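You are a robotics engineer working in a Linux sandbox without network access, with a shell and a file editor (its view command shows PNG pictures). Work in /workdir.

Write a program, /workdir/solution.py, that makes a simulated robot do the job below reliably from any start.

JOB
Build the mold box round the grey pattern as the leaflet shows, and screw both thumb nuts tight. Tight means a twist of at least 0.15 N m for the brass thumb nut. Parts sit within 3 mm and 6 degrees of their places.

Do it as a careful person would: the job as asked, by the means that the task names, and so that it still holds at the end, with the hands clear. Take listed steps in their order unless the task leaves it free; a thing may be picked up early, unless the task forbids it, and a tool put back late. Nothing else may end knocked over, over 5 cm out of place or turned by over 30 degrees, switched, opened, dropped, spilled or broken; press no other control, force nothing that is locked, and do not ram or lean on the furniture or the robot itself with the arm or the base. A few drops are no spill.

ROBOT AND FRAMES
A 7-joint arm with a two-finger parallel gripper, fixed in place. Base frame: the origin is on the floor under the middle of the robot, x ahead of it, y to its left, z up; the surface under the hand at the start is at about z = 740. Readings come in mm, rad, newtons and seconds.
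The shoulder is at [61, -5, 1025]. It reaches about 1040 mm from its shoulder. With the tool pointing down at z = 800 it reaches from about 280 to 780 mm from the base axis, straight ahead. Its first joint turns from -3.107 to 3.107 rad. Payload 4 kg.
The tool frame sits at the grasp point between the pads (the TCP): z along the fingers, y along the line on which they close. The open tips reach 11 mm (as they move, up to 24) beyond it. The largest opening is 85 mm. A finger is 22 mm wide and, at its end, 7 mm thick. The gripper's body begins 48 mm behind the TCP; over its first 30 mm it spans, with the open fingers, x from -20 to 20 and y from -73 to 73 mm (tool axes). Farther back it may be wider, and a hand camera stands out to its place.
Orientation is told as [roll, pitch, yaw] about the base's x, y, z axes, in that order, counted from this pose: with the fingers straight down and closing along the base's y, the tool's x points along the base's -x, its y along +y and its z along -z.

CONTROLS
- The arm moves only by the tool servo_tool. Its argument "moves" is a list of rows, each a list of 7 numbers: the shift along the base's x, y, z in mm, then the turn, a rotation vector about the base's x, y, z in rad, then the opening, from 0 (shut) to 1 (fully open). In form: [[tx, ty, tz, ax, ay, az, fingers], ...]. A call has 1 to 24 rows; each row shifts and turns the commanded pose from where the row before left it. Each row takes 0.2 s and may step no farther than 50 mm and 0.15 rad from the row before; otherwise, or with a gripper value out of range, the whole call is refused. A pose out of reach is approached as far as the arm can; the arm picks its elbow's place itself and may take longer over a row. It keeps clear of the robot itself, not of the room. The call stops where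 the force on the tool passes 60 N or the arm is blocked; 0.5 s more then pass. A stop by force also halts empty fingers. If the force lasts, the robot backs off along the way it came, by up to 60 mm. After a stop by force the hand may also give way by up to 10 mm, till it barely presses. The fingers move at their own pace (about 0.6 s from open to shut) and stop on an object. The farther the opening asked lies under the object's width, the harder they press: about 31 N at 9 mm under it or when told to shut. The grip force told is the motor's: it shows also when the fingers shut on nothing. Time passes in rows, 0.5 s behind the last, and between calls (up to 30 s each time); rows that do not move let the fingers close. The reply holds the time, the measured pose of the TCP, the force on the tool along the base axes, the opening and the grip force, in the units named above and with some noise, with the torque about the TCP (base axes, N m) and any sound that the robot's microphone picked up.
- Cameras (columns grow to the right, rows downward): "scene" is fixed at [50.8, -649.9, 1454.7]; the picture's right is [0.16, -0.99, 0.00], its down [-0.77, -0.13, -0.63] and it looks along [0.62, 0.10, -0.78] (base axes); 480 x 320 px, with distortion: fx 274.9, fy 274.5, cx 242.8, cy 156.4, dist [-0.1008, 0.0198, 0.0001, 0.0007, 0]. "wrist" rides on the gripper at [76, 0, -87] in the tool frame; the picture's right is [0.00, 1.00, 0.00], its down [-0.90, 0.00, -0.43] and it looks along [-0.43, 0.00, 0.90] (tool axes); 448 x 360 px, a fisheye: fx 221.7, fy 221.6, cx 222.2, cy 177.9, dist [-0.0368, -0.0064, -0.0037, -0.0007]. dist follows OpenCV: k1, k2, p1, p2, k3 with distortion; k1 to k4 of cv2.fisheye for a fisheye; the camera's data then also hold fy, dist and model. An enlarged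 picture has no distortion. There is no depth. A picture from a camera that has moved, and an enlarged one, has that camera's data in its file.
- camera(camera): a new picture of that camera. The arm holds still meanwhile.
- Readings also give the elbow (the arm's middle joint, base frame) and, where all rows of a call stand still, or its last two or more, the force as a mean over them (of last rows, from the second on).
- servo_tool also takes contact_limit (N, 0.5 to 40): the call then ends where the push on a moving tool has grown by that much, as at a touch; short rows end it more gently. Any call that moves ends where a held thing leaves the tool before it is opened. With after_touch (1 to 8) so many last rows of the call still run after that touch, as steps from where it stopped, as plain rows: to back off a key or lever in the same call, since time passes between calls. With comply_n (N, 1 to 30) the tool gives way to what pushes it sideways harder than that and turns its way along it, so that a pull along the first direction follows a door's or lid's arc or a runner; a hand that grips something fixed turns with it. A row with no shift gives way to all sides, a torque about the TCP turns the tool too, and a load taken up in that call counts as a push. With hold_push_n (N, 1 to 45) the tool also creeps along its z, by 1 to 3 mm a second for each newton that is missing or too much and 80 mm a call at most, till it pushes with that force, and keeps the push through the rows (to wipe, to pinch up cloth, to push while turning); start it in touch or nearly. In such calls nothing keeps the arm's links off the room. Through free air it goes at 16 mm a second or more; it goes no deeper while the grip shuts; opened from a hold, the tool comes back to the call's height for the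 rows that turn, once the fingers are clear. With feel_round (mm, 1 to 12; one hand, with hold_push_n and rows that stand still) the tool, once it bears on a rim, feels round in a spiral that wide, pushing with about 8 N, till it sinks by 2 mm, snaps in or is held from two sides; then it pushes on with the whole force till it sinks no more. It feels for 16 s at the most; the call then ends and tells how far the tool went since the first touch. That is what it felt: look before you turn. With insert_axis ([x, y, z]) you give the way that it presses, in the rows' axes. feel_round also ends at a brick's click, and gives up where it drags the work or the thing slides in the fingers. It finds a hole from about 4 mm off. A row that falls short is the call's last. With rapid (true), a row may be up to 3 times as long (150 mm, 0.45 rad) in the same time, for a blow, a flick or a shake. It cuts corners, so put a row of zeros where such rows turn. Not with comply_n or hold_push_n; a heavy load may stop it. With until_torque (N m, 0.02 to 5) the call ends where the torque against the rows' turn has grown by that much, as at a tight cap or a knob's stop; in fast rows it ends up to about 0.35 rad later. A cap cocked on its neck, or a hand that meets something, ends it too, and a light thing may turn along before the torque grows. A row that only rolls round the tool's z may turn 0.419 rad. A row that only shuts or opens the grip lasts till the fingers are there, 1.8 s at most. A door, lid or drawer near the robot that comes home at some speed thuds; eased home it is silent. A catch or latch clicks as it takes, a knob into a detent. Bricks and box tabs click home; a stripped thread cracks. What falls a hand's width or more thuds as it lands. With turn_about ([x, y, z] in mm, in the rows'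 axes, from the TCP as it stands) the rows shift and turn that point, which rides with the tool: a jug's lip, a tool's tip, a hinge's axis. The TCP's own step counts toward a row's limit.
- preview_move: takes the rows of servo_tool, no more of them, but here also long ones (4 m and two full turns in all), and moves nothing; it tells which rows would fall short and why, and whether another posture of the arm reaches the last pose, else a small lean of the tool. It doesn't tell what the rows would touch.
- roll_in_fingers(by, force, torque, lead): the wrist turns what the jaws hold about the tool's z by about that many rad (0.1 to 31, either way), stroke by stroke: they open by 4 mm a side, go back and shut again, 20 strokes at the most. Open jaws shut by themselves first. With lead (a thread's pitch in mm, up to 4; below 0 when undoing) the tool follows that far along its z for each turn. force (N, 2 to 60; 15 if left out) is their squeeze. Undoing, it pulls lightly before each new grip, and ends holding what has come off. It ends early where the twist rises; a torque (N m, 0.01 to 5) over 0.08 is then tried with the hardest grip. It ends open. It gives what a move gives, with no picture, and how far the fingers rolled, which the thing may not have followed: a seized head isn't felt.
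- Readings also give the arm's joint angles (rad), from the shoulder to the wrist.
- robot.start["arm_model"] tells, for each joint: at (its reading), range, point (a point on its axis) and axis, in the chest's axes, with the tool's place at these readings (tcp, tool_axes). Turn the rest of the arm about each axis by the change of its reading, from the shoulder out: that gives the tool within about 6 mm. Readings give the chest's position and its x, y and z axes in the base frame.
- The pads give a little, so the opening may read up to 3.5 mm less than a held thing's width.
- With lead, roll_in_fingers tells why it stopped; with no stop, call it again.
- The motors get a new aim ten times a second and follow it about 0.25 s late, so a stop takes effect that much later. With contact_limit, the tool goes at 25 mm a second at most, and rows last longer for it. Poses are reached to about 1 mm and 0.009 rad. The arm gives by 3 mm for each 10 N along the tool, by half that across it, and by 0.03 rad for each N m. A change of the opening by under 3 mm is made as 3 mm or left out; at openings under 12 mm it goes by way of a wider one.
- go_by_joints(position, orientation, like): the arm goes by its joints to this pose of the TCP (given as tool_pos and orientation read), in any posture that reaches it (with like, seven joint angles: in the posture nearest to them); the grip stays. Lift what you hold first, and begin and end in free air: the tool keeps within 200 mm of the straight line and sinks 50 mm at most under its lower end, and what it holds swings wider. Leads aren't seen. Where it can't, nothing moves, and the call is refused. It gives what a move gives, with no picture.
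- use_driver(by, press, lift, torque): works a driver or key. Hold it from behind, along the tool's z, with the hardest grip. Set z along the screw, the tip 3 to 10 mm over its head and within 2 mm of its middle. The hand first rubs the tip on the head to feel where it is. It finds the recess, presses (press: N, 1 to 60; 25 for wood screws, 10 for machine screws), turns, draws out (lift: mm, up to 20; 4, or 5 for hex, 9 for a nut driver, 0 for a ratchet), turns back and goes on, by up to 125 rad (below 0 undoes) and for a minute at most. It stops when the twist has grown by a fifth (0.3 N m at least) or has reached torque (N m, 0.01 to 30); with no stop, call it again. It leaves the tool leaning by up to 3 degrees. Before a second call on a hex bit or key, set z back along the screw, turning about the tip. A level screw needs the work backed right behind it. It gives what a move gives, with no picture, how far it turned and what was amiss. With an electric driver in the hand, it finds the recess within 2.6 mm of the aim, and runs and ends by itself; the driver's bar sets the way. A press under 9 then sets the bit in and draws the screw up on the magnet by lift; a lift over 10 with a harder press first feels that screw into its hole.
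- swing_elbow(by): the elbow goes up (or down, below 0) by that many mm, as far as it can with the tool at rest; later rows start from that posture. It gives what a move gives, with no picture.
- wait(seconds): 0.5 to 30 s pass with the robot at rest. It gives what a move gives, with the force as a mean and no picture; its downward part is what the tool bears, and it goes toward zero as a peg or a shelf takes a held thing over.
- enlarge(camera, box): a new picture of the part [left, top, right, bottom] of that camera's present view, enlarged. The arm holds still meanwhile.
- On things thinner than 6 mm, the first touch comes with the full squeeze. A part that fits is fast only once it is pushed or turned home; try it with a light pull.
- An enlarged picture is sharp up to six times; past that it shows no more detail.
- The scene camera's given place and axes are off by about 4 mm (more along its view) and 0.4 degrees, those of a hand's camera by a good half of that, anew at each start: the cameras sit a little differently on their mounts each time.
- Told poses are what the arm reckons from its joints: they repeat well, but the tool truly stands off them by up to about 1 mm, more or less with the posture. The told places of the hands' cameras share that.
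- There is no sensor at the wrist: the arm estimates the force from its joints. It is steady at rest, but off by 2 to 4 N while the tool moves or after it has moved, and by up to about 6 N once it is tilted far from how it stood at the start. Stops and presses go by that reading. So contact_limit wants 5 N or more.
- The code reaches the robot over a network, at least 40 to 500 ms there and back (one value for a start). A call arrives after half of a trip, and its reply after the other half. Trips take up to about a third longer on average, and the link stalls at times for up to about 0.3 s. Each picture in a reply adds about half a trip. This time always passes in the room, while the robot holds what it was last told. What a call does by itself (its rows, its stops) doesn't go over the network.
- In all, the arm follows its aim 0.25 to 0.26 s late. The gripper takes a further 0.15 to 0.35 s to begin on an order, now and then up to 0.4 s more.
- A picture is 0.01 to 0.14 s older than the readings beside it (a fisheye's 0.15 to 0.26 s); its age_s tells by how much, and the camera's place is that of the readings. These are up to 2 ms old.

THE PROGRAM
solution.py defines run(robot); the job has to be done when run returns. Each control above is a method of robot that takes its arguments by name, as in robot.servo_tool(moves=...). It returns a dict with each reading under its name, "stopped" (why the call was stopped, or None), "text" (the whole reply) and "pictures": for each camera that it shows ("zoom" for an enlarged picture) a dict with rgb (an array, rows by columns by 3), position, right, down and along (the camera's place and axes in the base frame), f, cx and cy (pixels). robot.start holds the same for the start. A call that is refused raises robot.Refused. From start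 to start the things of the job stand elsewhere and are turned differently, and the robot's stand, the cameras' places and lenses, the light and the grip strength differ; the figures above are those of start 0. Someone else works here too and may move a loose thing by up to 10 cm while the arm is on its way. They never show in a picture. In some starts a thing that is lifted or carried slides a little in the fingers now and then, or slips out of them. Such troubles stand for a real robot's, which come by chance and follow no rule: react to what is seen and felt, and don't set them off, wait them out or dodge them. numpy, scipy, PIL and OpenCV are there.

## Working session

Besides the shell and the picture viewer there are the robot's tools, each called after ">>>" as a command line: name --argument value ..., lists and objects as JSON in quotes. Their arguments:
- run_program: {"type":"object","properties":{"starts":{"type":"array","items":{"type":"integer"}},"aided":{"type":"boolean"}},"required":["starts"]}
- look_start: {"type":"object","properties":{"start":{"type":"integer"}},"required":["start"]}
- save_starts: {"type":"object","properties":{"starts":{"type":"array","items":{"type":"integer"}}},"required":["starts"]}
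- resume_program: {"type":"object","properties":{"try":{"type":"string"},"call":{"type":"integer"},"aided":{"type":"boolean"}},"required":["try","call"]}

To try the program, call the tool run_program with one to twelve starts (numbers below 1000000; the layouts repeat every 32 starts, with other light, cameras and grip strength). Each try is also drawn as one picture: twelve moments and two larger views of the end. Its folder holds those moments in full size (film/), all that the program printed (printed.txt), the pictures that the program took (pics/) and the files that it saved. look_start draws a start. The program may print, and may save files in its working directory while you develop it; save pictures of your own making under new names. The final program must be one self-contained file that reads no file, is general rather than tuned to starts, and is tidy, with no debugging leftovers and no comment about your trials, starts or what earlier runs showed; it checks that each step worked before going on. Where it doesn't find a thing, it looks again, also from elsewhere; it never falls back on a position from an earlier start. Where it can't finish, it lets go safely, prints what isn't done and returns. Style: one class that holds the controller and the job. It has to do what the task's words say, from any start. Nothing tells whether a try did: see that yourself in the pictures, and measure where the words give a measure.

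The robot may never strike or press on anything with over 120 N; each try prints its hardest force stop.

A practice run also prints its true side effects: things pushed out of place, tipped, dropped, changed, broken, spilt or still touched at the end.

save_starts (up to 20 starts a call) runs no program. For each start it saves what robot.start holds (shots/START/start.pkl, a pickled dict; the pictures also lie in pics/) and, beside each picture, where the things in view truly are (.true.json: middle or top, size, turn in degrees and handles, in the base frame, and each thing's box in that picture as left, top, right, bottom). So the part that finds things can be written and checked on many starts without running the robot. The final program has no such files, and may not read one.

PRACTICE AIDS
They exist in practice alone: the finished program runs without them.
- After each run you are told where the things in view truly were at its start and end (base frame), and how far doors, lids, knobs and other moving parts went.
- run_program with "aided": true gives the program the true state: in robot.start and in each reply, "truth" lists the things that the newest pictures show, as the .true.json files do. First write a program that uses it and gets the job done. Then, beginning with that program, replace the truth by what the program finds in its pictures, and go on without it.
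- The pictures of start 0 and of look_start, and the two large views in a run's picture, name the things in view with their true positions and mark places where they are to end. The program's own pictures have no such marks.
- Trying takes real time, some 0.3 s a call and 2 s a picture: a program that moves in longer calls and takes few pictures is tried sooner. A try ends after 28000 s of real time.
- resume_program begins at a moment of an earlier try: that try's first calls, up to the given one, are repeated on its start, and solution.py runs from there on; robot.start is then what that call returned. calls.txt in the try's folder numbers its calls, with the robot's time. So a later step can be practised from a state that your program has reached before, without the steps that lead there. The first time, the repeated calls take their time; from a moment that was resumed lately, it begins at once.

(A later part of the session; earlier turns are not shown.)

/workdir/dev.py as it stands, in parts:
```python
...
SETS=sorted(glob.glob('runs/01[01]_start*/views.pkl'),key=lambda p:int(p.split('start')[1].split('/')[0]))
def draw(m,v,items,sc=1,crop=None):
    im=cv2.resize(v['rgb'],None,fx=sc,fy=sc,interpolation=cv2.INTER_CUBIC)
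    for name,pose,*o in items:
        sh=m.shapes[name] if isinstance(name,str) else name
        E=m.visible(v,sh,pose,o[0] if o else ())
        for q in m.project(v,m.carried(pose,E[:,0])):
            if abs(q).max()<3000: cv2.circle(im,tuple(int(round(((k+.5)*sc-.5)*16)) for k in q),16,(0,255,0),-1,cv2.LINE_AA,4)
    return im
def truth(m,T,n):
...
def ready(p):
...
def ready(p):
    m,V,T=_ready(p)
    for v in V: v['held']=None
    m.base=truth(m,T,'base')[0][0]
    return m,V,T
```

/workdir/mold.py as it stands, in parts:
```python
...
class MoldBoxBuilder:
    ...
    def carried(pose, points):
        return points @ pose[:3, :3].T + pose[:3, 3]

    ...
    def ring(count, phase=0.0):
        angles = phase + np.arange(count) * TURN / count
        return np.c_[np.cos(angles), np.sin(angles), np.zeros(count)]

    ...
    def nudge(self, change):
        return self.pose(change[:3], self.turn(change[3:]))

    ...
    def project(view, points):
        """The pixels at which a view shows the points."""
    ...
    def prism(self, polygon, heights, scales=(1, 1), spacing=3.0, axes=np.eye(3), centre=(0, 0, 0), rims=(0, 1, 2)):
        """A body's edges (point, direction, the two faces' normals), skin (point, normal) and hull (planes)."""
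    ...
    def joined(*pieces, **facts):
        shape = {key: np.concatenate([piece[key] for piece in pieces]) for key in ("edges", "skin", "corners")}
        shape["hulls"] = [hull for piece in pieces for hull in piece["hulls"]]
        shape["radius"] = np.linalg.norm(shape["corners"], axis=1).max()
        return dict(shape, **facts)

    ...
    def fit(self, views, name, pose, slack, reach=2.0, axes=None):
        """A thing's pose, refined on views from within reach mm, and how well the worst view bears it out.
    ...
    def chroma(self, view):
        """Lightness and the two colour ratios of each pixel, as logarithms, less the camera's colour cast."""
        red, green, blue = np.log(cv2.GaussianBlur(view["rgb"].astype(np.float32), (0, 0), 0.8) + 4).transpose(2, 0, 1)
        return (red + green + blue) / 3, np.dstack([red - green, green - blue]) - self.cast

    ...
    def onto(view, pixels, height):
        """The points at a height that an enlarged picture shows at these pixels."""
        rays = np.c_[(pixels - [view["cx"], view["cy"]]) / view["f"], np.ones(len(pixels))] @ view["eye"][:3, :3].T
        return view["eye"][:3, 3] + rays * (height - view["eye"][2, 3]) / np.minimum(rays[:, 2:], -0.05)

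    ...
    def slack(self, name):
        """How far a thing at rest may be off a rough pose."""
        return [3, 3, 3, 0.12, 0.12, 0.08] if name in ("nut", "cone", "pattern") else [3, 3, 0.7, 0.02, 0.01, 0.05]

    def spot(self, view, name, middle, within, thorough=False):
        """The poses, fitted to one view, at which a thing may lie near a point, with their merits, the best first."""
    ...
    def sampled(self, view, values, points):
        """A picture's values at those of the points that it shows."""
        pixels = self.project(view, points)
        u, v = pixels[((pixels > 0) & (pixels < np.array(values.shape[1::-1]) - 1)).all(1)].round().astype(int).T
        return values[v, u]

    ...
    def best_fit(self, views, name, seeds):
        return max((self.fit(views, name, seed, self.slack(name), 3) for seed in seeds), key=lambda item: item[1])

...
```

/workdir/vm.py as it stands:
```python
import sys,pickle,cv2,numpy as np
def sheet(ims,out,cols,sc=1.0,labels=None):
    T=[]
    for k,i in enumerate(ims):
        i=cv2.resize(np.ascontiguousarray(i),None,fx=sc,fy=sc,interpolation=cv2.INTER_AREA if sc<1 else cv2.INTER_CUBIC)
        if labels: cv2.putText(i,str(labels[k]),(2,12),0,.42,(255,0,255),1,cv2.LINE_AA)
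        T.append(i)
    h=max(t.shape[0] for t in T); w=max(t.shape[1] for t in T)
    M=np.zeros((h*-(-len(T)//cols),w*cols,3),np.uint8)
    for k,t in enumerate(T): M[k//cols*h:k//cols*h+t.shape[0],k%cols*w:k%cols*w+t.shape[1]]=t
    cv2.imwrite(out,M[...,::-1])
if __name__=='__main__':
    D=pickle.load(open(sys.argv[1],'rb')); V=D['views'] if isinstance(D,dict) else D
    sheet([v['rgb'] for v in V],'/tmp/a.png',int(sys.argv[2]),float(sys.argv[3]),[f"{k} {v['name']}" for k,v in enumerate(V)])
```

```bash
cd /workdir && cat > t7.py <<'E'
from dev import *
data=[];ims=[]
for p in SETS:
    m,V,T=ready(p); m.base=None; vs=[v for v in V if v['name']=='pattern']; g,tilt=truth(m,T,'pattern')[0]
    seeds=sum([m.spot(v,'pattern',g[:3,3],27,True)[:4] for v in vs],[]); Q,q=m.best_fit(vs,'pattern',[s for s,_ in seeds]); data.append((vs,Q,g))
    if p in SETS[:5]:
        ov=[v for v in V if v['name']=='over']; H=m.board@m.nudge([0,0,5.5,0,0,0])
        for sx in (1,-1):
            H=m.board@m.nudge([-150*sx,115*sx,5.5,0,0,0])
            if np.linalg.norm((H[:3,3]-m.shoulder)[:2])<np.linalg.norm((m.board[:3,3]-m.shoulder)[:2]): break
        for v in ov:
            u=m.project(v,H[None,:3,3])[0]
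            if u.min()>40 and u.max()<408:
                Hf,s=m.fit([v],'holder',H,[3,3,.5,.01,.01,.05],3); l,r=m.chroma(v)
                top=m.carried(Hf,m.ring(4)*9.3+[0,0,5.5]); print(round(s,2),m.sampled(v,l,top).mean().round(2),m.sampled(v,r,top).mean(0),end=' | ')
                u=u.astype(int); ims.append(draw(m,v,[('holder',Hf)],3)[u[1]*3-90:u[1]*3+90,u[0]*3-90:u[0]*3+90])
print()
for h in (17,16,15,14):
  for r0,r1 in ((28,28),(28,27.5),(28,27)):
    m.shapes['pattern']=m.joined(m.prism(m.ring(6)*r0,(8.5-h,8.5),(1,r1/r0)),colour='grey',folds=6)
    F=[m.fit(vs,'pattern',Q,m.slack('pattern'),1.5) for vs,Q,g in data]
    print(h,r1,np.mean([f[1] for f in F]).round(3),np.mean([(f[0]-d[2])[2,3]+8.5-h for f,d in zip(F[1:],data[1:])]).round(2)+8,end=' | ')
  print()
m,V,T=ready(SETS[1]); ov=[v for v in V if v['name']=='over']
for v in ov:
    for P,s in m.spot(v,'orange wall',m.onto(v,np.array([[224,224]]),750)[0],200)[:1]:
        if s>.5: print(s,P[:3,3]); ims.append(cv2.resize(draw(m,v,[('orange wall',P)]),(300,300)))
sheet(ims,'/tmp/a.png',6,1)
E
OMP_NUM_THREADS=1 python t7.py
```

```text
0.52 5.03 [0.16 0.35] | 0.64 5.43 [0.08 0.25] | 0.64 5.26 [0.14 0.31] | 0.75 5.4 [0.08 0.25] | 0.67 5.38 [0.08 0.27] | 0.71 5.21 [0.13 0.33] | 0.69 5.32 [0.1  0.29] | 0.64 5.29 [0.06 0.25] | 0.63 5.44 [0.02 0.2 ] | 0.58 5.03 [0.14 0.35] | 0.68 5.42 [0.03 0.22] | 0.51 5.5 [0.   0.07] | 0.68 5.51 [-0.03  0.09] | 0.62 5.17 [0.15 0.34] | 0.66 5.42 [0.08 0.26] | 0.68 5.27 [0.13 0.31] | 0.79 5.42 [0.07 0.25] | 
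17 28 0.781 -1.83 | 17 27.5 0.771 0.08999999999999986 | 17 27 0.638 1.5199999999999996 | 
16 28 0.763 -0.4499999999999993 | 16 27.5 0.804 1.3399999999999999 | 16 27 0.673 2.8200000000000003 | 
15 28 0.72 0.8200000000000003 | 15 27.5 0.799 2.6100000000000003 | 15 27 0.717 4.25 | 
14 28 0.677 1.6100000000000003 | 14 27.5 0.745 3.67 | 14 27 0.738 5.66 | 
0.7290839904393748 [ 635.77 -350.8   770.94]
0.7151067795634801 [ 328.7  -610.31  770.95]
0.7313601518408047 [ 329.41 -608.46  771.04]
```

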